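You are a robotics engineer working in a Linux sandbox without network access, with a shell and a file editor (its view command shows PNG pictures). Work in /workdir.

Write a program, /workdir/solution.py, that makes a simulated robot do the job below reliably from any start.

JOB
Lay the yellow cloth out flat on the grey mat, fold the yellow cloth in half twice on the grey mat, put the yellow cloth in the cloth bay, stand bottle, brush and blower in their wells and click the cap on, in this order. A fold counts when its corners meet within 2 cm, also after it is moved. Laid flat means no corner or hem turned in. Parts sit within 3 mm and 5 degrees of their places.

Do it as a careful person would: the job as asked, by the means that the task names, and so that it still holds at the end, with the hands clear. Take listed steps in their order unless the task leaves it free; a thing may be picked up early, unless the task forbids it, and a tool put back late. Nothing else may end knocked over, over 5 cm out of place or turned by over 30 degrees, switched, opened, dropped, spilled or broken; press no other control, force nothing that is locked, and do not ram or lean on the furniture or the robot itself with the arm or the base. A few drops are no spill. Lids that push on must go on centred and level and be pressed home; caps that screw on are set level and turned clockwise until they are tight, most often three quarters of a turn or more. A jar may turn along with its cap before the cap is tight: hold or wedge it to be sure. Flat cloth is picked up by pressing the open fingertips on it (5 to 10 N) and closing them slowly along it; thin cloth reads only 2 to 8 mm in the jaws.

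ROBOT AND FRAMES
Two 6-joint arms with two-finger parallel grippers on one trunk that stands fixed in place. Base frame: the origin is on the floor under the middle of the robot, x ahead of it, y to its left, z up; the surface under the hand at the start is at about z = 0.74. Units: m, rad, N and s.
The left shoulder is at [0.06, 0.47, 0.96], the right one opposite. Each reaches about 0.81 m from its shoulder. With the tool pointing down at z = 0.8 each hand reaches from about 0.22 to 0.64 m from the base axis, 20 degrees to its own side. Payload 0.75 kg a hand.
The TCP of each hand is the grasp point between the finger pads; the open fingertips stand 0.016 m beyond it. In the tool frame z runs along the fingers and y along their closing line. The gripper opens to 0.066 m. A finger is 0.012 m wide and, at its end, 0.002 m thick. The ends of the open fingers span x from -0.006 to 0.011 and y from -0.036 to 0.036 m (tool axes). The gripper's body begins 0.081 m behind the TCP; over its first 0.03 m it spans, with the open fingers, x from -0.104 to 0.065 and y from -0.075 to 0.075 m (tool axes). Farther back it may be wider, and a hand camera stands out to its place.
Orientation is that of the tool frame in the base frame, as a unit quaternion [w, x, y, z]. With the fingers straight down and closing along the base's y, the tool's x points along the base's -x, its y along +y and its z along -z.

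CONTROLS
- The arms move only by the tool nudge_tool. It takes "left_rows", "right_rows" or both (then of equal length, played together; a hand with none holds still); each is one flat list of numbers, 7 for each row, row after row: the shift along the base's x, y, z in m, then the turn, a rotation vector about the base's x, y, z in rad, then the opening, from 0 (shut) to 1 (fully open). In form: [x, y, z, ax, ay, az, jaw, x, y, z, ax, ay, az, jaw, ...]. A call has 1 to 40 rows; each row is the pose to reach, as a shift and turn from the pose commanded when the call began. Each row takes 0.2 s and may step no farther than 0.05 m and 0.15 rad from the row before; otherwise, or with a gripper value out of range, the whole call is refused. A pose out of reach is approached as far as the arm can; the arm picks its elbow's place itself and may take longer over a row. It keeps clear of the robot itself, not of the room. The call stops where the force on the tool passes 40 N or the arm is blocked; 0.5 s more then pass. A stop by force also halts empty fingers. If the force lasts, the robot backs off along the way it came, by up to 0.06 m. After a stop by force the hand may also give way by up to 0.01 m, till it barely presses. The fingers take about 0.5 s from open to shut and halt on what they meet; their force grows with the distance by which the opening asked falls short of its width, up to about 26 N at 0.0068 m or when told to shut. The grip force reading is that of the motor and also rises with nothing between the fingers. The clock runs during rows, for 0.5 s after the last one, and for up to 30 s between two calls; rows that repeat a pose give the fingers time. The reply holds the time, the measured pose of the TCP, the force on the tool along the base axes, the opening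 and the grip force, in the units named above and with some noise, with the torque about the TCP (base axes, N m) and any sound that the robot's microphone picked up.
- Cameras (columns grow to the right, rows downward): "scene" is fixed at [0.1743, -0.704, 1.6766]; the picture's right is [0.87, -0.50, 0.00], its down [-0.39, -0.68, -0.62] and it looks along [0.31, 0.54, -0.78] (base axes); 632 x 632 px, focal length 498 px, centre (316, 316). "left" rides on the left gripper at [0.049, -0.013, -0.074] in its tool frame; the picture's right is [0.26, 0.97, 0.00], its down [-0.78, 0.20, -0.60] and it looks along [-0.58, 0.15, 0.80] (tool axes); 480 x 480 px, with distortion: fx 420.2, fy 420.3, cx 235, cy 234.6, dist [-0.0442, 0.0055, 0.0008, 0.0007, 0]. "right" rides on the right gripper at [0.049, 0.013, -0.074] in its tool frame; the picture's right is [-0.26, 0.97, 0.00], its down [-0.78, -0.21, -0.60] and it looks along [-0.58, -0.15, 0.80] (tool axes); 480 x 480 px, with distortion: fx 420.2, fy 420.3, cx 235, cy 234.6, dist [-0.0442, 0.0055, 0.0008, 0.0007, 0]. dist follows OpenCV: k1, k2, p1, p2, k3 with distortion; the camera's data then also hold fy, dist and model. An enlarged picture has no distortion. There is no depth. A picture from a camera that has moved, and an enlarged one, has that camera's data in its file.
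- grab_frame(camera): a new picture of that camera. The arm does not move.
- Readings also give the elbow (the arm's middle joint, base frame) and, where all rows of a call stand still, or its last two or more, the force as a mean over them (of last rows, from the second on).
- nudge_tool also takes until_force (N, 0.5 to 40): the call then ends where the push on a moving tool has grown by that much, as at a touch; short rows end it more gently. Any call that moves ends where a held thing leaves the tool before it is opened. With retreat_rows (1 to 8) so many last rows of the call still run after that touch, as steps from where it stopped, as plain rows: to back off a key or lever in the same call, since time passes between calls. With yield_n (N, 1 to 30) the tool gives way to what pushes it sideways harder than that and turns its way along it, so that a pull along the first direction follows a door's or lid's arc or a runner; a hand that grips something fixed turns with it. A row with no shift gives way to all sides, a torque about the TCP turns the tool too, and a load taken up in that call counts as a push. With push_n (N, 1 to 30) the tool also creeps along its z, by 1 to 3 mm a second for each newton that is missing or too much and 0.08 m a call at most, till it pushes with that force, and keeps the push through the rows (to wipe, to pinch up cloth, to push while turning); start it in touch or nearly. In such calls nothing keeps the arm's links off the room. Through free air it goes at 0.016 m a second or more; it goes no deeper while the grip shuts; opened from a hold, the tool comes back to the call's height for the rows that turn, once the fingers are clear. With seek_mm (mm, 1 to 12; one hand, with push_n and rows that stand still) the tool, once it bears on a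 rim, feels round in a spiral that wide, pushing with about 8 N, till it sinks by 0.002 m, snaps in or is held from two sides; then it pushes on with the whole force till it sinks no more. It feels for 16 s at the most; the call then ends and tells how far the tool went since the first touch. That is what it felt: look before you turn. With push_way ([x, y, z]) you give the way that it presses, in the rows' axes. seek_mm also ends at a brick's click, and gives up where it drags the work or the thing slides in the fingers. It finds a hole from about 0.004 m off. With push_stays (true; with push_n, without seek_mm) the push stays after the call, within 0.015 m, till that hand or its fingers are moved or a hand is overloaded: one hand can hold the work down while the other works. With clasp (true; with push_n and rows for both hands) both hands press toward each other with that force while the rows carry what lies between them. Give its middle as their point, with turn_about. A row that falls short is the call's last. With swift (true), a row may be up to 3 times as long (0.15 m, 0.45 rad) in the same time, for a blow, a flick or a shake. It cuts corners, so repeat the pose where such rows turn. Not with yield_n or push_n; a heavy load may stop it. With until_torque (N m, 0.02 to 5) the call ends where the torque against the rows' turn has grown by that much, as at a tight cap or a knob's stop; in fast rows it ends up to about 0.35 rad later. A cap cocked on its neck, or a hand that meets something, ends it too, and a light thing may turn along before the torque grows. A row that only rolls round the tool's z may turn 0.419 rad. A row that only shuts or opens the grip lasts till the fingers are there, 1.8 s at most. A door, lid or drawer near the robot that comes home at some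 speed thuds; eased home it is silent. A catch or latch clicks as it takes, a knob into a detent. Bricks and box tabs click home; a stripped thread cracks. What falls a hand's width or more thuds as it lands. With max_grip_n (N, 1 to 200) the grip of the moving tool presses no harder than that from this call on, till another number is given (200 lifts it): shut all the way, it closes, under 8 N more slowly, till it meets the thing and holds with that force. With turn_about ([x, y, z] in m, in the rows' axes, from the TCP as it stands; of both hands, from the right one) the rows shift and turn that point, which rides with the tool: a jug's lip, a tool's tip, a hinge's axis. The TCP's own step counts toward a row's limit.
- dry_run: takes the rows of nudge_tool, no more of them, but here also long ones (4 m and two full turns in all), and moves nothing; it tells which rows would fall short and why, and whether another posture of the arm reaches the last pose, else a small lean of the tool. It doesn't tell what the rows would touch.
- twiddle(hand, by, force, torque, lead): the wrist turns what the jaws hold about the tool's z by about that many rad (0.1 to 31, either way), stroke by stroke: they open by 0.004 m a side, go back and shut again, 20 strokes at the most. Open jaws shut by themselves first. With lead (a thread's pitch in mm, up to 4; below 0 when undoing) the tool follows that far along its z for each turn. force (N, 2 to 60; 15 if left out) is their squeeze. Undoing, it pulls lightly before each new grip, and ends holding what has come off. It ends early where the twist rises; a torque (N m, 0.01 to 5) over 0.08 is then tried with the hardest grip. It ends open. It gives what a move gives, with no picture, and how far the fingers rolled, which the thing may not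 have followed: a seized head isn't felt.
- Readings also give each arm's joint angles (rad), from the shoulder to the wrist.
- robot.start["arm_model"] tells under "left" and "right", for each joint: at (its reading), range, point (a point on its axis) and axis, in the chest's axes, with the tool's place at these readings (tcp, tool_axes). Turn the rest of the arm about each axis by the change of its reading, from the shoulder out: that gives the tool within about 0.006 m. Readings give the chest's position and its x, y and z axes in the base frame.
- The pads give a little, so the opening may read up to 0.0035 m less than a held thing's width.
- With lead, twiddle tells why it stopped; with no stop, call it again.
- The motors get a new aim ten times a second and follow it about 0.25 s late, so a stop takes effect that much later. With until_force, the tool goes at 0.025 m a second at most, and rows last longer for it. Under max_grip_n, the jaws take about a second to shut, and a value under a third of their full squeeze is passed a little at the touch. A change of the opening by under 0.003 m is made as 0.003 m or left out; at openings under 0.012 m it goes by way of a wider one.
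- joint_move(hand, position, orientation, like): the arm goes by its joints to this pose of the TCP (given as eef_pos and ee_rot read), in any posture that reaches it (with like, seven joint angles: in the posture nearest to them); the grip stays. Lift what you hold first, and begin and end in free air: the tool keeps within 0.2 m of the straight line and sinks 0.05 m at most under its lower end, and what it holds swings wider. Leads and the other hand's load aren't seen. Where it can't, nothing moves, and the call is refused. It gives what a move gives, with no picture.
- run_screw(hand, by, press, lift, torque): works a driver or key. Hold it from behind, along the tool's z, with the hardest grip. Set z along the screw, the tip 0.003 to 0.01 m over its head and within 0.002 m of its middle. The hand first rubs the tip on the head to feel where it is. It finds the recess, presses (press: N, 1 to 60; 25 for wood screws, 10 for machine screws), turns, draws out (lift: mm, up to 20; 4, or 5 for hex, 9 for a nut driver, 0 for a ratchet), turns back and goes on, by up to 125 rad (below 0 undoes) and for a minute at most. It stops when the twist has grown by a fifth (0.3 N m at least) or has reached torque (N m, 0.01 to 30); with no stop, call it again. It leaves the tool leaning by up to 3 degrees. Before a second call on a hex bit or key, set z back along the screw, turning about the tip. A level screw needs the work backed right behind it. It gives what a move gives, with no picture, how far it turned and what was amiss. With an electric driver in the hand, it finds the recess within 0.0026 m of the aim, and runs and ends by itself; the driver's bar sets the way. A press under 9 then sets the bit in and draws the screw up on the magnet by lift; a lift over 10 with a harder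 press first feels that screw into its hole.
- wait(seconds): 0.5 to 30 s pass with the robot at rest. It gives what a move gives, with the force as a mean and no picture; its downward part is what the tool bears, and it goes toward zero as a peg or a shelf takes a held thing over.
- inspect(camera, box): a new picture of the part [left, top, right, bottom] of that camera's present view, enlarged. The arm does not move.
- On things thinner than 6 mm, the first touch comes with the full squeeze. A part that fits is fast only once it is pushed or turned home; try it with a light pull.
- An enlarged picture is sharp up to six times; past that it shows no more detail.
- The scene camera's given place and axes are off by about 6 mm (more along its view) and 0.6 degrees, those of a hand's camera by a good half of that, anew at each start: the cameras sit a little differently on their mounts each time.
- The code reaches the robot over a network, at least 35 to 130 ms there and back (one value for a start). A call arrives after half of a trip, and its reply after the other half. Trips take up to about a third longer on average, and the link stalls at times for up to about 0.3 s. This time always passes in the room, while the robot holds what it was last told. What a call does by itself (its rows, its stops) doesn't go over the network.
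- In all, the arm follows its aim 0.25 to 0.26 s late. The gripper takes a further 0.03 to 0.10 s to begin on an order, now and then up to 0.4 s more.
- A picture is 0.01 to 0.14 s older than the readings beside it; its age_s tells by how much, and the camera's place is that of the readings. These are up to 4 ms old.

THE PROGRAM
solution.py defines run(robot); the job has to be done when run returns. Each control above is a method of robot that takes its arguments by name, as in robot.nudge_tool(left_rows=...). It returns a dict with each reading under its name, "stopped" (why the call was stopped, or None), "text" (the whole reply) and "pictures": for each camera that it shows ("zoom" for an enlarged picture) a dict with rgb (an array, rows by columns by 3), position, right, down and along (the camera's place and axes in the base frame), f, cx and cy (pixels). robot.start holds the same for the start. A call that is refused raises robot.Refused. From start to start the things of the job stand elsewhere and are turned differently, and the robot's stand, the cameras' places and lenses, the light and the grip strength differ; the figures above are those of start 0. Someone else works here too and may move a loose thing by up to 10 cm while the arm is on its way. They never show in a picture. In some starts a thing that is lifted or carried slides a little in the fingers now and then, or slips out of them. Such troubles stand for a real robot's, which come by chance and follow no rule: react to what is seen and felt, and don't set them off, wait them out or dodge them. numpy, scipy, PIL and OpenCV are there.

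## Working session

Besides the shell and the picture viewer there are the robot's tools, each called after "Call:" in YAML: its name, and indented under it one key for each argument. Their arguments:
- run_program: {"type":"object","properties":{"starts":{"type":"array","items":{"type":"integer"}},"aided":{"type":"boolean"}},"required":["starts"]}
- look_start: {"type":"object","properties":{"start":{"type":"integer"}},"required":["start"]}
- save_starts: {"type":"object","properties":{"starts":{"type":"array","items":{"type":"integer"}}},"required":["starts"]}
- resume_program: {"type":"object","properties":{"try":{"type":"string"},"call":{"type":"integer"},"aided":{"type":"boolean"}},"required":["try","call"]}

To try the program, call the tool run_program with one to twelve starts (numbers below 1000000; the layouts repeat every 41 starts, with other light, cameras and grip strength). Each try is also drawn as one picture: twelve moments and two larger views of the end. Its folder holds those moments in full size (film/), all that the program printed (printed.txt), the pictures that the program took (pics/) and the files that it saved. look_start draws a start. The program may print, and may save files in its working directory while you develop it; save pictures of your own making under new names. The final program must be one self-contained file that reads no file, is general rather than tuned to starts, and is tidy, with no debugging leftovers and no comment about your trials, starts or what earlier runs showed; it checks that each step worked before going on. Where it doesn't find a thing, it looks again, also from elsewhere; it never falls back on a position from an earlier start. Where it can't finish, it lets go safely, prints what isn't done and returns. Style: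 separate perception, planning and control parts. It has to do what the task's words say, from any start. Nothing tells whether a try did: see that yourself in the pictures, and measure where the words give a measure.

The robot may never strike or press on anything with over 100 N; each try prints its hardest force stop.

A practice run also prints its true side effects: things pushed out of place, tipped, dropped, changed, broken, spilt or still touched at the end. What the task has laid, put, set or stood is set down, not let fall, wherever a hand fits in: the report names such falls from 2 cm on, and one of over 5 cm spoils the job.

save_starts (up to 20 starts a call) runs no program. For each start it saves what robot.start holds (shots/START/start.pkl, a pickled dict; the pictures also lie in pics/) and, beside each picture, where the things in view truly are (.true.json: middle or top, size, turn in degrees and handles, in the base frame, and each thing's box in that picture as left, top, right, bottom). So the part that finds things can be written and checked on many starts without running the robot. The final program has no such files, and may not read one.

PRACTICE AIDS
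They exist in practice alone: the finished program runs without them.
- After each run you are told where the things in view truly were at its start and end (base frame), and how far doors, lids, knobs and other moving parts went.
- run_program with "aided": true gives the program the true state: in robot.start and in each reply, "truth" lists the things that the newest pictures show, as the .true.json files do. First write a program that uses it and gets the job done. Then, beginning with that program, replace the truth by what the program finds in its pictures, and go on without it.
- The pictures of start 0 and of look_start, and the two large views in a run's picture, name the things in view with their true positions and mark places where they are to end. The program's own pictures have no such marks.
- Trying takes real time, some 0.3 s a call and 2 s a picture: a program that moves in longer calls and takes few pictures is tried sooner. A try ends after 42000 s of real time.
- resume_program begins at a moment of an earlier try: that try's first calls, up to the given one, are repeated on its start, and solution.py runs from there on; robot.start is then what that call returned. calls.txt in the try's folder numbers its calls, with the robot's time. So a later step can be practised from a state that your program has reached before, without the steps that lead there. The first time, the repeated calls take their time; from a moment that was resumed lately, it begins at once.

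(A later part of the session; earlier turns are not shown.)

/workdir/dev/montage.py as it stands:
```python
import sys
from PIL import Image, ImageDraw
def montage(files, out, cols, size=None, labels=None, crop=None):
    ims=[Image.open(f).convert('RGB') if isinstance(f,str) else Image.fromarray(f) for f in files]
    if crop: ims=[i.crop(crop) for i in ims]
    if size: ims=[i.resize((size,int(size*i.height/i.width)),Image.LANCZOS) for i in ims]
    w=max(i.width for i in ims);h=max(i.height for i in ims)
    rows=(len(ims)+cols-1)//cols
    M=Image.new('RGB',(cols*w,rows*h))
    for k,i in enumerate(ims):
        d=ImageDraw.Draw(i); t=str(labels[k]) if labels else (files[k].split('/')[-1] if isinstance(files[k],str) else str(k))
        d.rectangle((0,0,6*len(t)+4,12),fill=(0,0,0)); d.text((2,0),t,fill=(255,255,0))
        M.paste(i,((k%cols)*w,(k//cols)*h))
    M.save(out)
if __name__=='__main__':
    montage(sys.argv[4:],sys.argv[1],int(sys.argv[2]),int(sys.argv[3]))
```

```bash
cd /workdir; python3 - <<'EOF'
import json,pickle,numpy as np
names={}
for i in list(range(46))+[82,83]:
    T={}
    for c in ['scene','left','right']:
        for x in json.load(open(f'shots/{i}/pics/000_{c}.true.json'))['things']:
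            T[x['name']]=x; names.setdefault(x['name'],x)
    s=pickle.load(open(f'shots/{i}/start.pkl','rb'))
    def f(n):
        x=T.get(n)
        if not x: return '-'
        p=x.get('centre',x.get('top'))
        return f"{p[0]:.3f},{p[1]:.3f}"+(f" L{x['yaw']:.0f}" if x.get('tilt',0)>5 else '')
    print(i,'bay',f('cloth bay'),T['cloth bay']['top'][2],'mat',f('grey mat'),'cl',f('yellow cloth'),'| bot',f('screen cleaner bottle'),'| bru',f('red vent brush'),'| blo',f('black dust blower'),'| cap',f('blue spray cap'),'| cam',np.round(s['pictures']['scene']['position'],2),int(s['pictures']['scene']['f']))
for n,x in names.items(): print(x)
EOF
```

```text
0 bay 0.473,-0.470 0.752 mat - cl 0.488,0.143 | bot 0.336,-0.267 L178 | bru 0.323,-0.398 | blo 0.329,-0.565 | cap 0.304,-0.499 | cam [ 0.17 -0.7   1.68] 498
1 bay 0.473,-0.470 0.752 mat - cl 0.542,0.270 | bot 0.375,-0.262 L179 | bru 0.309,-0.464 | blo 0.337,-0.680 L-179 | cap 0.321,-0.540 | cam [-0.02  0.55  1.76] 444
2 bay 0.473,-0.470 0.752 mat - cl 0.498,0.123 | bot 0.323,-0.343 | bru 0.329,-0.498 | blo 0.329,-0.565 | cap 0.329,-0.440 | cam [ 0.14 -0.67  1.69] 500
3 bay 0.473,-0.420 0.752 mat - cl 0.528,0.272 | bot 0.318,-0.313 | bru 0.304,-0.456 | blo 0.329,-0.515 | cap 0.329,-0.390 | cam [-0.25 -0.97  2.27] 868
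4 bay 0.473,-0.470 0.752 mat 0.485,-0.120 cl 0.505,0.271 | bot 0.306,-0.376 | bru 0.329,-0.498 | blo 0.329,-0.565 | cap 0.270,-0.447 L-90 | cam [ 0.3  -0.99  1.95] 691
5 bay 0.473,-0.470 0.752 mat 0.485,-0.120 cl 0.557,0.200 | bot 0.288,-0.275 L1 | bru 0.310,-0.492 | blo 0.329,-0.565 | cap 0.415,-0.321 L3 | cam [ 0.11 -0.9   1.97] 675
6 bay 0.473,-0.420 0.752 mat 0.485,-0.070 cl 0.553,0.305 | bot 0.339,-0.218 L177 | bru 0.305,-0.449 | blo 0.335,-0.544 | cap 0.329,-0.390 | cam [ 0.11 -0.84  1.48] 574
7 bay 0.473,-0.370 0.752 mat - cl 0.580,0.338 | bot 0.307,-0.289 | bru 0.304,-0.390 | blo 0.328,-0.486 | cap 0.329,-0.340 | cam [-0.21 -1.02  2.23] 868
8 bay 0.473,-0.470 0.752 mat 0.485,-0.120 cl 0.563,0.185 | bot 0.305,-0.344 | bru 0.422,-0.644 L2 | blo 0.331,-0.578 | cap 0.334,-0.479 | cam [ 0.14 -0.96  1.49] 568
9 bay 0.423,-0.420 0.752 mat 0.435,-0.070 cl 0.527,0.246 | bot 0.308,-0.218 L-3 | bru 0.265,-0.463 | blo 0.278,-0.545 | cap 0.279,-0.390 | cam [ 0.29 -1.17  1.75] 780
10 bay 0.423,-0.420 0.752 mat 0.435,-0.070 cl 0.464,0.261 | bot 0.279,-0.325 | bru 0.279,-0.448 | blo 0.283,-0.547 | cap 0.274,-0.375 | cam [-0.58 -1.23  1.84] 868
11 bay 0.473,-0.470 0.752 mat 0.485,-0.120 cl 0.580,0.243 | bot 0.311,-0.372 | bru 0.329,-0.498 | blo 0.329,-0.565 | cap - | cam [-0.16  0.57  1.64] 488
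12 bay 0.473,-0.470 0.752 mat 0.485,-0.120 cl 0.496,0.200 | bot 0.329,-0.436 | bru 0.329,-0.498 | blo 0.329,-0.565 | cap 0.272,-0.353 L89 | cam [-0.03 -0.95  1.09] 715
13 bay 0.473,-0.470 0.752 mat 0.485,-0.120 cl 0.495,0.179 | bot 0.332,-0.350 | bru 0.300,-0.515 | blo 0.331,-0.586 | cap 0.310,-0.463 | cam [-1.09 -1.3   2.14] 868
14 bay 0.473,-0.470 0.752 mat - cl 0.481,0.189 | bot 0.333,-0.438 | bru 0.329,-0.498 | blo 0.301,-0.596 | cap 0.265,-0.492 L-93 | cam [ 0.21 -0.78  1.66] 491
15 bay 0.473,-0.470 0.752 mat 0.485,-0.120 cl 0.459,0.200 | bot 0.308,-0.585 | bru 0.463,-0.297 L164 | blo 0.327,-0.503 | cap 0.365,-0.625 L176 | cam [ 0.06 -0.88  1.45] 562
16 bay 0.423,-0.520 0.752 mat 0.435,-0.170 cl 0.410,0.174 | bot 0.279,-0.425 | bru 0.383,-0.380 | blo 0.276,-0.584 | cap 0.279,-0.490 | cam [-0.57 -1.22  1.86] 868
17 bay 0.473,-0.520 0.752 mat 0.485,-0.170 cl 0.496,0.171 | bot 0.300,-0.321 L-180 | bru 0.321,-0.493 | blo 0.315,-0.619 | cap 0.322,-0.442 | cam [ 0.21 -1.01  1.95] 659
18 bay 0.473,-0.470 0.752 mat 0.485,-0.120 cl 0.570,0.221 | bot 0.306,-0.429 | bru 0.299,-0.486 | blo 0.307,-0.585 | cap 0.405,-0.324 L-177 | cam [-0.1   0.54  1.69] 424
19 bay 0.473,-0.470 0.752 mat - cl 0.486,0.188 | bot 0.302,-0.347 | bru 0.325,-0.518 | blo 0.329,-0.565 | cap 0.307,-0.446 | cam [-0.1  -0.85  1.93] 718
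20 bay 0.473,-0.470 0.752 mat 0.485,-0.120 cl 0.584,0.185 | bot 0.383,-0.265 L3 | bru 0.329,-0.498 | blo 0.332,-0.578 | cap 0.308,-0.355 | cam [ 0.5  -1.3   1.62] 743
21 bay 0.473,-0.470 0.752 mat 0.485,-0.120 cl 0.537,0.245 | bot 0.301,-0.425 | bru 0.403,-0.646 L6 | blo 0.306,-0.556 | cap 0.307,-0.489 | cam [-0.2   0.56  2.08] 647
22 bay 0.473,-0.520 0.752 mat 0.485,-0.170 cl 0.448,0.125 | bot 0.323,-0.393 | bru 0.337,-0.538 | blo 0.307,-0.469 | cap 0.379,-0.373 L179 | cam [0.18 0.03 1.95] 440
23 bay 0.473,-0.470 0.752 mat 0.485,-0.120 cl 0.543,0.234 | bot 0.329,-0.375 | bru 0.322,-0.521 | blo 0.302,-0.579 | cap 0.281,-0.429 L93 | cam [-0.04 -0.63  1.64] 539
24 bay 0.473,-0.420 0.752 mat 0.485,-0.070 cl 0.468,0.249 | bot 0.300,-0.445 | bru 0.346,-0.460 | blo 0.326,-0.544 | cap 0.339,-0.339 | cam [ 0.21 -0.7   1.68] 487
25 bay 0.473,-0.470 0.752 mat - cl 0.496,0.224 | bot 0.329,-0.375 | bru 0.379,-0.651 L169 | blo 0.329,-0.565 | cap 0.329,-0.440 | cam [-0.08  0.62  2.08] 618
26 bay 0.423,-0.520 0.752 mat 0.435,-0.170 cl 0.468,0.117 | bot 0.279,-0.425 | bru 0.269,-0.596 | blo 0.246,-0.720 L7 | cap 0.279,-0.490 | cam [ 0.05 -0.76  1.79] 472
27 bay 0.423,-0.520 0.752 mat 0.435,-0.170 cl 0.416,0.137 | bot 0.283,-0.326 L179 | bru 0.292,-0.466 | blo 0.279,-0.615 | cap 0.366,-0.366 L175 | cam [ 0.21 -0.96  1.44] 567
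28 bay 0.423,-0.420 0.752 mat 0.435,-0.070 cl 0.524,0.204 | bot 0.287,-0.295 | bru 0.279,-0.448 | blo 0.279,-0.515 | cap 0.225,-0.373 L81 | cam [ 0.11 -0.55  1.78] 452
29 bay 0.473,-0.520 0.752 mat 0.485,-0.170 cl 0.511,0.185 | bot 0.356,-0.315 L180 | bru 0.315,-0.525 | blo 0.325,-0.450 | cap 0.404,-0.676 L-174 | cam [ 0.01 -0.89  1.52] 575
30 bay 0.473,-0.470 0.752 mat 0.485,-0.120 cl 0.537,0.148 | bot 0.396,-0.263 L3 | bru 0.322,-0.468 | blo 0.306,-0.554 | cap 0.333,-0.311 L6 | cam [ 0.22 -0.82  2.05] 638
31 bay 0.473,-0.520 0.752 mat - cl 0.530,0.106 | bot 0.308,-0.429 | bru 0.333,-0.691 L-29 | blo 0.314,-0.600 | cap 0.324,-0.526 | cam [ 0.04 -0.95  2.04] 636
32 bay 0.423,-0.420 0.752 mat 0.435,-0.070 cl 0.403,0.205 | bot 0.279,-0.325 | bru 0.279,-0.448 | blo 0.279,-0.515 | cap 0.248,-0.373 | cam [ 0.18 -1.01  1.92] 711
33 bay 0.473,-0.470 0.752 mat 0.485,-0.120 cl 0.559,0.194 | bot 0.328,-0.268 L179 | bru 0.329,-0.498 | blo 0.311,-0.567 | cap 0.329,-0.440 | cam [ 0.44 -0.86  1.63] 541
34 bay 0.423,-0.420 0.752 mat 0.435,-0.070 cl 0.422,0.301 | bot 0.267,-0.400 | bru 0.279,-0.448 | blo 0.279,-0.515 | cap 0.354,-0.573 L0 | cam [-0.08 -1.08  2.32] 852
35 bay 0.473,-0.470 0.752 mat 0.485,-0.120 cl 0.518,0.118 | bot 0.329,-0.375 | bru 0.309,-0.598 | blo 0.379,-0.669 L-8 | cap 0.302,-0.556 | cam [0.13 0.19 1.96] 418
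36 bay 0.473,-0.470 0.752 mat - cl 0.548,0.181 | bot 0.323,-0.357 | bru 0.329,-0.498 | blo 0.310,-0.593 | cap 0.329,-0.440 | cam [-0.45 -0.97  2.19] 868
37 bay 0.423,-0.520 0.752 mat 0.435,-0.170 cl 0.469,0.141 | bot 0.262,-0.443 | bru 0.279,-0.548 | blo 0.271,-0.620 | cap 0.279,-0.490 | cam [-0.13 -0.7   2.08] 697
38 bay 0.423,-0.420 0.752 mat 0.435,-0.070 cl 0.383,0.229 | bot 0.282,-0.307 | bru 0.287,-0.442 | blo 0.279,-0.515 | cap 0.279,-0.390 | cam [0.13 0.63 1.76] 485
39 bay 0.423,-0.520 0.752 mat 0.435,-0.170 cl 0.455,0.106 | bot 0.279,-0.425 | bru 0.279,-0.548 | blo 0.316,-0.712 L4 | cap 0.279,-0.490 | cam [ 0.15 -0.05  2.01] 441
40 bay 0.423,-0.520 0.752 mat 0.435,-0.170 cl 0.479,0.139 | bot 0.256,-0.322 L-180 | bru 0.276,-0.527 | blo 0.279,-0.615 | cap 0.262,-0.477 | cam [-0.38 -0.64  1.95] 733
41 bay 0.473,-0.470 0.752 mat 0.485,-0.120 cl 0.488,0.143 | bot 0.336,-0.267 L178 | bru 0.323,-0.398 | blo 0.329,-0.565 | cap 0.304,-0.499 | cam [ 0.01 -1.48  1.89] 868
42 bay 0.473,-0.470 0.752 mat 0.485,-0.120 cl 0.542,0.270 | bot 0.375,-0.262 L179 | bru 0.309,-0.464 | blo 0.337,-0.680 L-179 | cap 0.321,-0.540 | cam [-0.24 -1.    1.88] 737
43 bay 0.473,-0.470 0.752 mat 0.485,-0.120 cl 0.498,0.123 | bot 0.323,-0.343 | bru 0.329,-0.498 | blo 0.329,-0.565 | cap 0.329,-0.440 | cam [ 0.1  -0.87  1.44] 583
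44 bay 0.473,-0.420 0.752 mat 0.485,-0.070 cl 0.528,0.272 | bot 0.318,-0.313 | bru 0.304,-0.456 | blo 0.329,-0.515 | cap 0.329,-0.390 | cam [-0.06 -0.92  1.84] 734
45 bay 0.473,-0.470 0.752 mat 0.485,-0.120 cl 0.505,0.271 | bot 0.306,-0.376 | bru 0.329,-0.498 | blo 0.329,-0.565 | cap 0.270,-0.447 L-90 | cam [ 0.2  -1.22  2.29] 868
82 bay 0.473,-0.470 0.752 mat 0.485,-0.120 cl 0.488,0.143 | bot 0.336,-0.267 L178 | bru 0.323,-0.398 | blo 0.329,-0.565 | cap 0.304,-0.499 | cam [ 0.   -1.06  2.33] 853
83 bay 0.473,-0.470 0.752 mat 0.485,-0.120 cl 0.542,0.270 | bot 0.375,-0.262 L179 | bru 0.309,-0.464 | blo 0.337,-0.680 L-179 | cap 0.321,-0.540 | cam [-0.41 -1.18  2.21] 868
{'name': 'yellow cloth', 'centre': [0.488, 0.143, 0.76], 'corners': [[0.402, 0.215, 0.747], [0.524, 0.035, 0.741], [0.536, 0.032, 0.741], [0.519, 0.241, 0.741]], 'top_z': 0.8, 'own_corners': [[0.402, 0.215, 0.747], [0.42, 0.145, 0.741], [0.536, 0.032, 0.741], [0.519, 0.241, 0.741]], 'lies_open': 0.21}
{'name': 'cloth bay', 'top': [0.473, -0.47, 0.752], 'size': [0.196, 0.194], 'yaw': -90.0}
{'name': 'screen cleaner bottle', 'centre': [0.336, -0.267, 0.756], 'size': [0.032, 0.031, 0.102], 'yaw': 178.0, 'tilt': 90, 'foot_top_z': [0.734, 0.778], 'box': [268, 403, 298, 449]}
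{'name': 'red vent brush', 'centre': [0.323, -0.398, 0.79], 'size': [0.024, 0.023, 0.084], 'yaw': -38.0, 'tilt': 0, 'foot_top_z': [0.748, 0.832], 'box': [298, 463, 311, 489]}
{'name': 'black dust blower', 'centre': [0.329, -0.565, 0.798], 'size': [0.04, 0.039, 0.1], 'yaw': -90.0, 'tilt': 0, 'foot_top_z': [0.748, 0.848], 'box': [344, 549, 369, 581]}
{'name': 'blue spray cap', 'centre': [0.304, -0.499, 0.762], 'size': [0.024, 0.024, 0.028], 'yaw': 94.0, 'tilt': 0, 'foot_top_z': [0.748, 0.776], 'box': [317, 528, 331, 547]}
{'name': 'cleaning board', 'centre': [0.467, -0.47, 0.744], 'size': [0.26, 0.34, 0.008], 'yaw': -90.0, 'tilt': 0, 'foot_top_z': [0.74, 0.748], 'box': [279, 390, 506, 599]}
{'name': 'blue cleaning case', 'centre': [0.502, -0.47, 0.762], 'size': [0.206, 0.262, 0.028], 'yaw': -90.0, 'tilt': 0, 'foot_top_z': [0.748, 0.776], 'box': [320, 394, 499, 558]}
{'name': 'white lead plug', 'centre': [0.596, -0.643, 0.752], 'size': [0.009, 0.027, 0.02], 'yaw': 0.0, 'tilt': 90, 'foot_top_z': [0.748, 0.757], 'box': [412, 204, 421, 211]}
{'name': 'leaflet', 'centre': [0.801, -0.159, 0.873], 'size': [0.42, 0.193, 0.265], 'yaw': -98.0, 'tilt': 0, 'foot_top_z': [0.74, 1.005], 'box': [199, 151, 345, 301]}
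{'name': 'grey mat', 'top': [0.485, -0.12, 0.74], 'size': [0.4, 0.4], 'yaw': -90.0}
{'name': 'grey lead plug', 'centre': [0.583, -0.603, 0.752], 'size': [0.009, 0.019, 0.02], 'yaw': -2.0, 'tilt': 90, 'foot_top_z': [0.748, 0.757], 'box': [536, 546, 551, 560]}
{'name': 'white lead', 'centre': [0.69, -0.543, 0.751], 'corners': [[0.605, -0.543, 0.752], [0.605, -0.543, 0.752], [0.775, -0.543, 0.752], [0.775, -0.543, 0.752]], 'top_z': 0.753, 'box': [530, 482, 593, 524]}
```

```bash
cd /workdir; cat > solution.py <<'EOF'
import time, numpy as np, os
def run(robot):
    print(os.getcwd(), [a for a in dir(robot) if not a.startswith('_')])
    t=time.time()
    r=robot.inspect(camera='scene', box=[370,170,620,420]); print(time.time()-t, r['text'], list(r.keys()), {k:(v if k!='rgb' else v.shape) for k,v in r['pictures']['zoom'].items()})
    r=robot.inspect(camera='scene', box=[250,390,400,540])
    r=robot.inspect(camera='scene', box=[290,490,400,600])
    r=robot.inspect(camera='left', box=[160,130,390,360]); print({k:(v if k!='rgb' else v.shape) for k,v in r['pictures']['zoom'].items()})
    r=robot.inspect(camera='left', box=[0,0,480,480]); print({k:(v if k!='rgb' else v.shape) for k,v in r['pictures']['zoom'].items()})
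    t=time.time()
    rows=[]
    for i in range(1,6): rows+=[0.01*i,0.02*i,-0.01*i,0,0,0,1]
    r=robot.nudge_tool(left_rows=rows); print(time.time()-t, r['text'], list(r.keys()), list(r['pictures'].keys()))
    t=time.time()
    r=robot.wait(seconds=2); print(time.time()-t, r['text'], list(r.keys()))
    t=time.time()
    r=robot.grab_frame(camera='left'); print(time.time()-t, r['text'], list(r.keys()))
    t=time.time()
    r=robot.dry_run(left_rows=[0.5,0,0,0,0,0,1]); print(time.time()-t, r)
    t=time.time()
    r=robot.dry_run(left_rows=[0.05,0,0,0,0,0,1]); print(time.time()-t, r)
    r=robot.nudge_tool(left_rows=[0,0,0,0,0,0,0]); print(time.time()-t, r['text'])
    r=robot.grab_frame(camera='left')
    print(r.get('truth'))
EOF
```

```text
(no output)
```

Call:
run_program:
  starts: [0]
  aided: true

```text
start 0: the program ran to its end; ended at 6 s after 12 calls; force stops 0; side effects: none; picture: runs/004_start0/film.png
truly, at the start (base frame, m): yellow cloth middle [0.488, 0.143, 0.76], its own corners [[0.402, 0.215, 0.747], [0.42, 0.145, 0.741], [0.536, 0.032, 0.741], [0.519, 0.241, 0.741]], 21% lying open; cloth bay top [0.473, -0.47, 0.752], turned -90.0 degrees; screen cleaner bottle middle [0.336, -0.267, 0.756], turned 178.0 degrees; red vent brush middle [0.323, -0.398, 0.79], turned -38.0 degrees; black dust blower middle [0.329, -0.565, 0.798], turned -90.0 degrees; blue spray cap middle [0.304, -0.499, 0.762], turned 94.0 degrees; cleaning board middle [0.467, -0.47, 0.744], turned -90.0 degrees; blue cleaning case middle [0.502, -0.47, 0.762], turned -90.0 degrees
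truly, at the end (base frame, m): yellow cloth middle [0.488, 0.143, 0.76], its own corners [[0.402, 0.215, 0.747], [0.42, 0.145, 0.741], [0.536, 0.032, 0.741], [0.519, 0.241, 0.741]], 21% lying open; cloth bay top [0.473, -0.47, 0.752], turned -90.0 degrees; screen cleaner bottle middle [0.336, -0.267, 0.756], turned 178.0 degrees; red vent brush middle [0.323, -0.398, 0.79], turned -38.0 degrees; black dust blower middle [0.329, -0.565, 0.798], turned -90.0 degrees; blue spray cap middle [0.304, -0.499, 0.762], turned 94.0 degrees; cleaning board middle [0.467, -0.47, 0.744], turned -90.0 degrees; blue cleaning case middle [0.502, -0.47, 0.762], turned -90.0 degrees
t': 0, 'foot_top_z': [0.748, 0.776]}, {'name': 'cleaning board', 'centre': [0.467, -0.47, 0.744], 'size': [0.26, 0.34, 0.008], 'yaw': -90.0, 'tilt': 0, 'foot_top_z': [0.74, 0.748]}, {'name': 'blue cleaning case', 'centre': [0.502, -0.47, 0.762], 'size': [0.206, 0.262, 0.028], 'yaw': -90.0, 'tilt': 0, 'foot_top_z': [0.748, 0.776]}], 'pictures': {}}
2.2482967376708984 clock: 6.1
left_eef_pos: [0.3408, 0.1301, 0.9888]
left_ee_rot: [-0.009, 0.0, 1.0, 0.011]
left_wrist_force: [9.3, -10.2, 2.9]
left_mean force: [8.4, -10.74, 2.4]
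left_torque: [0.27, 0.15, 0.01]
left_opening: 0.0
left_grasp_force: 20.4
left_joint angles: [0.88, 0.314, 0.0, 1.386, 0.0, 1.471, 0.88]
left_elbow: [0.1549, 0.3551, 1.227]
right_eef_pos: [0.3643, -0.3287, 1.0871]
right_ee_rot: [-0.005, -0.001, 1.0, -0.001]
right_wrist_force: [0.9, 0.0, 1.3]
right_mean force: [1.17, 1.04, 1.39]
right_torque: [-0.14, 0.17, -0.03]
right_opening: 0.066
right_grasp_force: 0.0
right_joint angles: [0.433, -0.07, 0.0, 1.562, 0.003, 1.66, 0.431]
right_elbow: [0.095, -0.4538, 1.263]
left joints allow a turn about the tool's z of: [3.84, -2.094]
chest position: [0.0001, -0.0001, 0.9601]
chest axes: [[1.0, 0.0, 0.0], [0.0, 1.0, 0.0], [0.0, 0.0, 1.0]]
[{'name': 'yellow cloth', 'centre': [0.488, 0.143, 0.76], 'corners': [[0.402, 0.215, 0.747], [0.524, 0.035, 0.741], [0.536, 0.032, 0.741], [0.519, 0.241, 0.741]], 'top_z': 0.8, 'own_corners': [[0.402, 0.215, 0.747], [0.42, 0.145, 0.741], [0.536, 0.032, 0.741], [0.519, 0.241, 0.741]], 'lies_open': 0.21}, {'name': 'cloth bay', 'top': [0.473, -0.47, 0.752], 'size': [0.196, 0.194], 'yaw': -90.0}, {'name': 'screen cleaner bottle', 'centre': [0.336, -0.267, 0.756], 'size': [0.032, 0.031, 0.102], 'yaw': 178.0, 'tilt': 90, 'foot_top_z': [0.734, 0.778]}, {'name': 'red vent brush', 'centre': [0.323, -0.398, 0.79], 'size': [0.024, 0.023, 0.084], 'yaw': -38.0, 'tilt': 0, 'foot_top_z': [0.748, 0.832]}, {'name': 'black dust blower', 'centre': [0.329, -0.565, 0.798], 'size': [0.04, 0.039, 0.1], 'yaw': -90.0, 'tilt': 0, 'foot_top_z': [0.748, 0.848]}, {'name': 'blue spray cap', 'centre': [0.304, -0.499, 0.762], 'size': [0.024, 0.024, 0.028], 'yaw': 94.0, 'tilt': 0, 'foot_top_z': [0.748, 0.776]}, {'name': 'cleaning board', 'centre': [0.467, -0.47, 0.744], 'size': [0.26, 0.34, 0.008], 'yaw': -90.0, 'tilt': 0, 'foot_top_z':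 [0.74, 0.748]}, {'name': 'blue cleaning case', 'centre': [0.502, -0.47, 0.762], 'size': [0.206, 0.262, 0.028], 'yaw': -90.0, 'tilt': 0, 'foot_top_z': [0.748, 0.776]}]
```

```bash
cd /workdir; ls -R runs | head -60; cat runs/004_start0/calls.txt | cut -c1-300; cut -c1-700 runs/004_start0/printed.txt
```

```text
runs:
004_start0

runs/004_start0:
calls.txt
film
film.png
pics
printed.txt
solution.py

runs/004_start0/film:
00_0s.png
01_0s.png
02_0s.png
03_6s.png
04_6s.png
05_6s.png
06_6s.png
07_6s.png
08_6s.png
09_6s.png
10_6s.png
11_6s.png

runs/004_start0/pics:
000_left.json
000_left.png
000_right.json
000_right.png
000_scene.json
000_scene.png
001_zoom.json
001_zoom.png
002_zoom.json
002_zoom.png
003_zoom.json
003_zoom.png
004_zoom.json
004_zoom.png
005_zoom.json
005_zoom.png
008_left.json
008_left.png
013_left.json
013_left.png
1 0.1 s inspect
2 0.2 s inspect
3 0.3 s inspect
4 0.4 s inspect
5 0.5 s inspect
6 2.1 s nudge_tool
7 4.6 s wait
8 4.7 s grab_frame
9 4.8 s dry_run
10 4.9 s dry_run
11 6.1 s nudge_tool
12 6.2 s grab_frame
/workdir/runs/004_start0 ['Refused', 'start']
1.1933374404907227 2.53 times; it has an f, cx and cy of its own ['stopped', 'text', '2.53 times; it has an f, cx and cy of its own', 'truth', 'pictures'] {'position': array([ 0.1743, -0.704 ,  1.6766]), 'right': array([ 0.8688, -0.4951,  0.    ]), 'down': array([-0.3878, -0.6804, -0.6218]), 'along': array([ 0.3079,  0.5403, -0.7831]), 'f': 1259.0, 'cx': -136.5, 'cy': 369.1, 'age_s': 0.083, 'rgb': (632, 632, 3)}
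{'position': array([0.2405, 0.0154, 1.1178]), 'right': array([-0.2552,  0.9667,  0.0133]), 'down': array([0.7809, 0.198 , 0.5924]), 'along': array([ 0.5701,  0.1616, -0.8056]), 'f': 869.7, 'cx': 156.2, 'cy': 218.3, 'age_s': 0.033, 'rgb': (480, 480, 3)}
{'position': array([0.2404, 0.0154, 1.1178]), 'right': array([-0.2552,  0.9668,  0.0132]), 'down': array([0.7811, 0.1981, 0.5921]), 'along': array([ 0.5699,  0.1614, -0.8058]), 'f': 408.3, 'cx': 235.2, 'cy': 234.8, 'age_s': 0.024, 'rgb': (480, 480, 3)}
2.554999589920044 clock: 2.1
left_eef_pos: [0.3402, 0.1289, 0.9893]
left_ee_rot: [-0.012, 0.0, 1.0, 0.012]
left_wrist_force: [9.4, -11.1, 2.5]
left_torque: [0.26, 0.16, 0.01]
left_opening: 0.066
left_grasp_force: 0.1
left_joint angles: [0.881, 0.319, 0.0, 1.377, 0.005, 1.48, 0.881]
left_elbow: [0.1559, 0.354, 1.2261]
right_eef_pos: [0.3643, -0.3286, 1.0873]
right_ee_rot: [-0.005, -0.001, 1.0, -0.001]
right_wrist_force: [1.6, 1.5, 1.4]
right_torque: [-0.17, 0.17, 0.01]
right_opening: 0.066
right_grasp_force: 0.1
right_joint angles: [0.433, -0.07, 0.0, 1.562, 0.003, 1.662, 0.431]
right_elbow: [0.095, -0.4538, 1.263]
left joints allow a turn about the tool's z of: [3.84, -2.094]
chest position: [0.0001, -0.0001, 0.9601]
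chest axes: [[1.0, 0.0, 0.0], [0.0, 1.0, 0.0], [0.0, 0.0, 1.0]] ['stopped', 'text', 'clock', 'left_eef_pos', 'left_ee_rot', 'left_wrist_force', 'left_torque', 'left_opening', 'left_grasp_force', 'left_joint angles', 'left_elbow', 'right_eef_pos', 'right_ee_rot', 'right_wrist_force', 'right_torque', 'right_opening', 'right_grasp_force', 'right_joint angles', 'right_elbow', "left joints allow a turn about the tool's z of", 'chest position', 'chest axes', 'truth', 'pictures'] []
4.193889617919922 clock: 4.6
left_eef_pos: [0.34, 0.1296, 0.9891]
left_ee_rot: [-0.012, 0.0, 1.0, 0.011]
left_wrist_force: [7.4, -9.8, 2.3]
left_mean force: [8.54, -11.15, 2.31]
left_torque: [0.27, 0.13, 0.02]
left_opening: 0.066
left_grasp_force: 0.2
left_joint angles: [0.88, 0.316, 0.0, 1.381, 0.005, 1.478, 0.88]
left_elbow: [0.1549, 0.3539, 1.2271]
right_eef_pos: [0.3643, -0.3287, 1.0872]
right_ee_rot: [-0.005, -0.001, 1.0, -0.001]
right_wrist_force: [1.7, -0.1, 1.1]
right_mean force: [1.42, 1.13, 1.82]
right_torque: [-0.14, 0.15, 0.01]
right_opening: 0.066
right_grasp_force: 0.0
right_joint angles: [0.433, -0.07, 0.0, 1.562, 0.003, 1.66, 0.431]
right_elbow: [0.095, -0.4538, 1.263]
chest position: [0.0001, -0.0001, 0.9601]
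chest axes: [[1.0, 0.0, 0.0], [0.0, 1.0, 0.0], [0.0, 0.0, 1.0]] ['stopped', 'text', 'clock', 'left_eef_pos', 'left_ee_rot', 'left_wrist_force', 'left_mean force', 'left_torque', 'left_opening', 'left_grasp_force', 'left_joint angles', 'left_elbow', 'right_eef_pos', 'right_ee_rot', 'right_wrist_force', 'right_mean force', 'right_torque', 'right_opening', 'right_grasp_force', 'right_joint angles', 'right_elbow', 'chest position', 'chest axes', 'truth', 'pictures']
0.9476845264434814 taken ['stopped', 'text', 'taken', 'truth', 'pictures']
0.35439586639404297 {'stopped': None, 'text': 'left hand would fall short: row 1 (row 1: the arm is stretched; short by 0.337 m and 0.0 rad; no clear posture reaches the last pose from here)', 'left hand would fall short': 'row 1 (row 1: the arm is stretched; short by 0.337 m and 0.0 rad; no clear posture reaches the last pose from here)', 'truth': [{'name': 'yellow cloth', 'centre': [0.488, 0.143, 0.76], 'corners': [[0.402, 0.215, 0.747], [0.524, 0.035, 0.741], [0.536, 0.032, 0.741], [0.519, 0.241, 0.741]], 'top_z': 0.8, 'own_corners': [[0.402, 0.215, 0.747], [0.42, 0.145, 0.741], [0.536, 0.032, 0.741], [0.519, 0.241, 0.741]], 'lies_open': 0.21}, {'name': 'cloth bay', 'top': [0.473, -0.47, 
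0.22986483573913574 {'stopped': None, 'text': 'every row is in reach', 'every row is in reach': '', 'truth': [{'name': 'yellow cloth', 'centre': [0.488, 0.143, 0.76], 'corners': [[0.402, 0.215, 0.747], [0.524, 0.035, 0.741], [0.536, 0.032, 0.741], [0.519, 0.241, 0.741]], 'top_z': 0.8, 'own_corners': [[0.402, 0.215, 0.747], [0.42, 0.145, 0.741], [0.536, 0.032, 0.741], [0.519, 0.241, 0.741]], 'lies_open': 0.21}, {'name': 'cloth bay', 'top': [0.473, -0.47, 0.752], 'size': [0.196, 0.194], 'yaw': -90.0}, {'name': 'screen cleaner bottle', 'centre': [0.336, -0.267, 0.756], 'size': [0.032, 0.031, 0.102], 'yaw': 178.0, 'tilt': 90, 'foot_top_z': [0.734, 0.778]}, {'name': 'red vent brush', 'centre': [0
2.2482967376708984 clock: 6.1
left_eef_pos: [0.3408, 0.1301, 0.9888]
left_ee_rot: [-0.009, 0.0, 1.0, 0.011]
left_wrist_force: [9.3, -10.2, 2.9]
left_mean force: [8.4, -10.74, 2.4]
left_torque: [0.27, 0.15, 0.01]
left_opening: 0.0
left_grasp_force: 20.4
left_joint angles: [0.88, 0.314, 0.0, 1.386, 0.0, 1.471, 0.88]
left_elbow: [0.1549, 0.3551, 1.227]
right_eef_pos: [0.3643, -0.3287, 1.0871]
right_ee_rot: [-0.005, -0.001, 1.0, -0.001]
right_wrist_force: [0.9, 0.0, 1.3]
right_mean force: [1.17, 1.04, 1.39]
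right_torque: [-0.14, 0.17, -0.03]
right_opening: 0.066
right_grasp_force: 0.0
right_joint angles: [0.433, -0.07, 0.0, 1.562, 0.003, 1.66, 0.431]
right_elbow: [0.095, -0.4538, 1.263]
left joints allow a turn about the tool's z of: [3.84, -2.094]
chest position: [0.0001, -0.0001, 0.9601]
chest axes: [[1.0, 0.0, 0.0], [0.0, 1.0, 0.0], [0.0, 0.0, 1.0]]
[{'name': 'yellow cloth', 'centre': [0.488, 0.143, 0.76], 'corners': [[0.402, 0.215, 0.747], [0.524, 0.035, 0.741], [0.536, 0.032, 0.741], [0.519, 0.241, 0.741]], 'top_z': 0.8, 'own_corners': [[0.402, 0.215, 0.747], [0.42, 0.145, 0.741], [0.536, 0.032, 0.741], [0.519, 0.241, 0.741]], 'lies_open': 0.21}, {'name': 'cloth bay', 'top': [0.473, -0.47, 0.752], 'size': [0.196, 0.194], 'yaw': -90.0}, {'name': 'screen cleaner bottle', 'centre': [0.336, -0.267, 0.756], 'size': [0.032, 0.031, 0.102], 'yaw': 178.0, 'tilt': 90, 'foot_top_z': [0.734, 0.778]}, {'name': 'red vent brush', 'centre': [0.323, -0.398, 0.79], 'size': [0.024, 0.023, 0.084], 'yaw': -38.0, 'tilt': 0, 'foot_top_z': [0.748, 0.832]}, {
```

```bash
cd /workdir; P=runs/004_start0/pics; python3 dev/montage.py dev/m1.png 3 632 $P/001_zoom.png $P/002_zoom.png $P/003_zoom.png $P/004_zoom.png $P/008_left.png $P/013_left.png
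```

```text
(no output)
```

View /workdir/dev/m1.png

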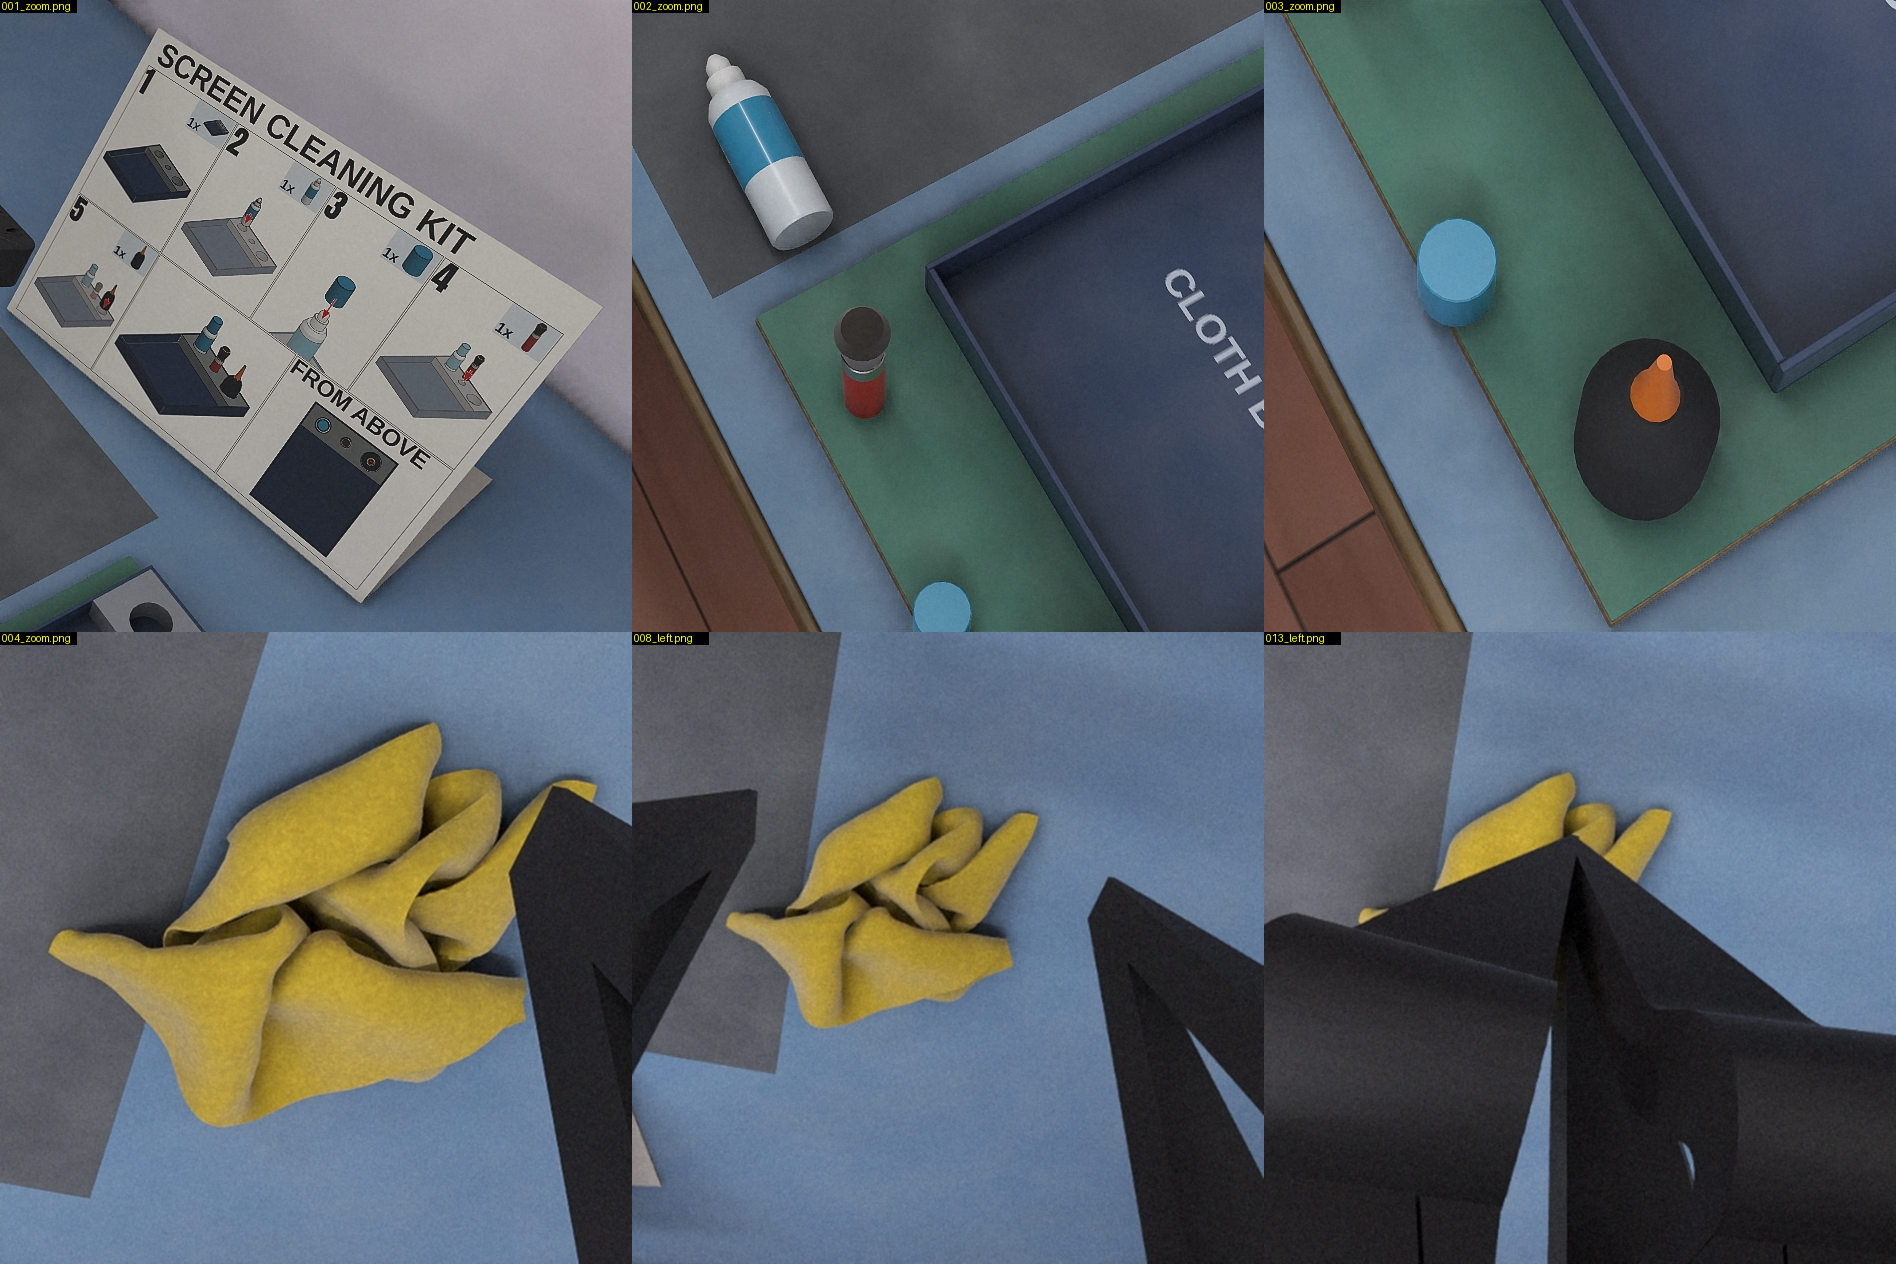

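```bash
cd /workdir; python3 - <<'EOF'
import pickle,numpy as np
from scipy.spatial.transform import Rotation as Ro
np.set_printoptions(precision=4,suppress=True)
for i in [0,1,7,9,16]:
    s=pickle.load(open(f'shots/{i}/start.pkl','rb'))
    print(i,s['chest position'],s['left_eef_pos'],s['right_eef_pos'],s['left_ee_rot'],s['right_ee_rot'])
    for c in ['left','right']:
        p=s['pictures'][c]; R=Ro.from_quat(np.roll(s[c+'_ee_rot'],-1)).as_matrix()
        print('  cam',c,R.T@(p['position']-s[c+'_eef_pos']),R.T@p['right'],R.T@p['along'],p['f'],p['fy'],p['cx'],p['cy'],p['dist'],p['rgb'].shape)
    if i>1: continue
    for h in ['left','right']:
        m=s['arm_model'][h]
        P=np.array(m['point']);A=np.array(m['axis']);q=np.array(m['at']);t=np.array(m['tcp']);T=np.array(m['tool_axes']).T
        for j in range(7):
            if np.linalg.norm(A[j])<.5: continue
            R=Ro.from_rotvec(-q[j]*A[j]/np.linalg.norm(A[j])).as_matrix()
            for k in range(j+1,7):
                P[k]=P[j]+R@(P[k]-P[j]);A[k]=R@A[k]
            t=P[j]+R@(t-P[j]);T=R@T
        print(h);print(np.c_[P,A]);print(t,T)
EOF
```

```text
0 [0.0001, -0.0001, 0.9601] [0.2888, 0.0295, 1.0438] [0.3643, -0.3288, 1.0875] [-0.003, 0.0, 1.0, 0.006] [-0.005, -0.001, 1.0, -0.002]
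  cam left [ 0.0484 -0.0131 -0.0733] [ 0.2561  0.9667 -0.0008] [-0.5768  0.1535  0.8023] 420.2 420.3 235.0 234.6 [-0.0442  0.0055  0.0008  0.0007  0.    ] (480, 480, 3)
  cam right [ 0.0485  0.0123 -0.0737] [-0.2563  0.9666 -0.0003] [-0.5755 -0.1523  0.8035] 420.2 420.3 235.0 234.6 [-0.0442  0.0055  0.0008  0.0007  0.    ] (480, 480, 3)
left
[[ 0.06    0.47   -0.0481  0.      0.     -1.    ]
 [ 0.06    0.47    0.      0.0001  1.      0.    ]
 [ 0.06    0.47    0.      0.      0.      0.    ]
 [ 0.1196  0.47    0.3     0.0001  1.     -0.    ]
 [ 0.1195  0.47    0.5     0.0001  0.     -1.    ]
 [ 0.1195  0.47    0.6     0.0001  1.     -0.    ]
 [ 0.1196  0.47    0.7047  0.0001 -0.0001 -1.    ]]
[0.1194 0.47   0.7997] [[ 1.      0.0008 -0.0009]
 [-0.0008  1.      0.0001]
 [ 0.0009 -0.0001  1.    ]]
right
[[ 0.06   -0.47   -0.0481  0.      0.      1.    ]
 [ 0.06   -0.47    0.     -0.      1.      0.    ]
 [ 0.06   -0.47    0.      0.      0.      0.    ]
 [ 0.1195 -0.47    0.3    -0.      1.     -0.    ]
 [ 0.1195 -0.47    0.5     0.     -0.      1.    ]
 [ 0.1195 -0.47    0.6001 -0.      1.0001 -0.    ]
 [ 0.1196 -0.47    0.7048 -0.0001  0.      1.    ]]
[ 0.1195 -0.47    0.7998] [[ 1.     -0.0008 -0.0009]
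 [ 0.0008  1.      0.    ]
 [ 0.0008 -0.      1.    ]]
1 [-0.0, -0.0001, 0.9603] [0.3533, 0.0221, 0.9997] [0.4668, -0.3637, 1.0278] [-0.003, 0.001, 1.0, 0.005] [-0.006, -0.001, 1.0, -0.002]
  cam left [ 0.048  -0.013  -0.0733] [0.2568 0.9664 0.0002] [-0.5751  0.1526  0.8037] 420.2 420.3 235.0 234.6 [-0.0442  0.0055  0.0008  0.0007  0.    ] (480, 480, 3)
  cam right [ 0.0478  0.013  -0.0738] [-0.256   0.9666  0.0027] [-0.5759 -0.1547  0.8028] 420.2 420.3 235.0 234.6 [-0.0442  0.0055  0.0008  0.0007  0.    ] (480, 480, 3)
left
[[ 0.06    0.47   -0.0481  0.      0.     -1.    ]
 [ 0.06    0.47    0.      0.0001  1.      0.    ]
 [ 0.06    0.47    0.      0.      0.      0.    ]
 [ 0.1195  0.47    0.3     0.0001  1.      0.    ]
 [ 0.1196  0.47    0.5    -0.0001 -0.     -1.    ]
 [ 0.1196  0.47    0.6     0.0001  1.      0.    ]
 [ 0.1196  0.47    0.7047 -0.      0.0001 -1.    ]]
[0.1195 0.47   0.7998] [[ 1.      0.001  -0.0008]
 [-0.0009  1.     -0.0001]
 [ 0.0008  0.0001  1.    ]]
right
[[ 0.06   -0.47   -0.048   0.      0.      1.    ]
 [ 0.06   -0.47    0.      0.      1.      0.    ]
 [ 0.06   -0.47    0.      0.      0.      0.    ]
 [ 0.1196 -0.47    0.3     0.      1.      0.    ]
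 [ 0.1196 -0.4699  0.5    -0.      0.      1.    ]
 [ 0.1196 -0.47    0.6     0.      1.     -0.0001]
 [ 0.1196 -0.4699  0.7047  0.      0.0001  1.    ]]
[ 0.1196 -0.4699  0.7998] [[ 1.     -0.0007 -0.0008]
 [ 0.0007  1.      0.0001]
 [ 0.0008 -0.0001  1.    ]]
7 [0.0001, 0.0002, 0.9601] [0.3345, 0.1147, 1.0135] [0.4431, -0.2878, 1.0027] [-0.004, 0.001, 1.0, 0.004] [-0.005, -0.001, 1.0, -0.002]
  cam left [ 0.0487 -0.0131 -0.0735] [ 0.2563  0.9666 -0.0017] [-0.5767  0.1543  0.8022] 420.2 420.3 235.0 234.6 [-0.0442  0.0055  0.0008  0.0007  0.    ] (480, 480, 3)
  cam right [ 0.0493  0.0126 -0.0738] [-0.2576  0.9662 -0.0007] [-0.5767 -0.153   0.8025] 420.2 420.3 235.0 234.6 [-0.0442  0.0055  0.0008  0.0007  0.    ] (480, 480, 3)
9 [-0.0001, 0.0001, 0.96] [0.3463, 0.0701, 0.9618] [0.3467, -0.2344, 1.0929] [-0.005, 0.0, 1.0, 0.006] [-0.003, 0.0, 1.0, -0.003]
  cam left [ 0.049  -0.0127 -0.0736] [ 0.2577  0.9663 -0.0003] [-0.5761  0.1538  0.8028] 420.2 420.3 235.0 234.6 [-0.0442  0.0055  0.0008  0.0007  0.    ] (480, 480, 3)
  cam right [ 0.0497  0.0136 -0.0733] [-0.2548  0.967  -0.0016] [-0.5781 -0.151   0.8018] 420.2 420.3 235.0 234.6 [-0.0442  0.0055  0.0008  0.0007  0.    ] (480, 480, 3)
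16 [-0.0, 0.0, 0.96] [0.3537, -0.005, 0.9611] [0.3347, -0.3276, 1.0045] [-0.005, 0.001, 1.0, 0.005] [-0.003, -0.001, 1.0, -0.002]
  cam left [ 0.0483 -0.0131 -0.0731] [0.2556 0.9667 0.001 ] [-0.5775  0.1518  0.8022] 420.2 420.3 235.0 234.6 [-0.0442  0.0055  0.0008  0.0007  0.    ] (480, 480, 3)
  cam right [ 0.0472  0.0122 -0.0738] [-0.2572  0.9663  0.0012] [-0.5756 -0.1542  0.8031] 420.2 420.3 235.0 234.6 [-0.0442  0.0055  0.0008  0.0007  0.    ] (480, 480, 3)
```

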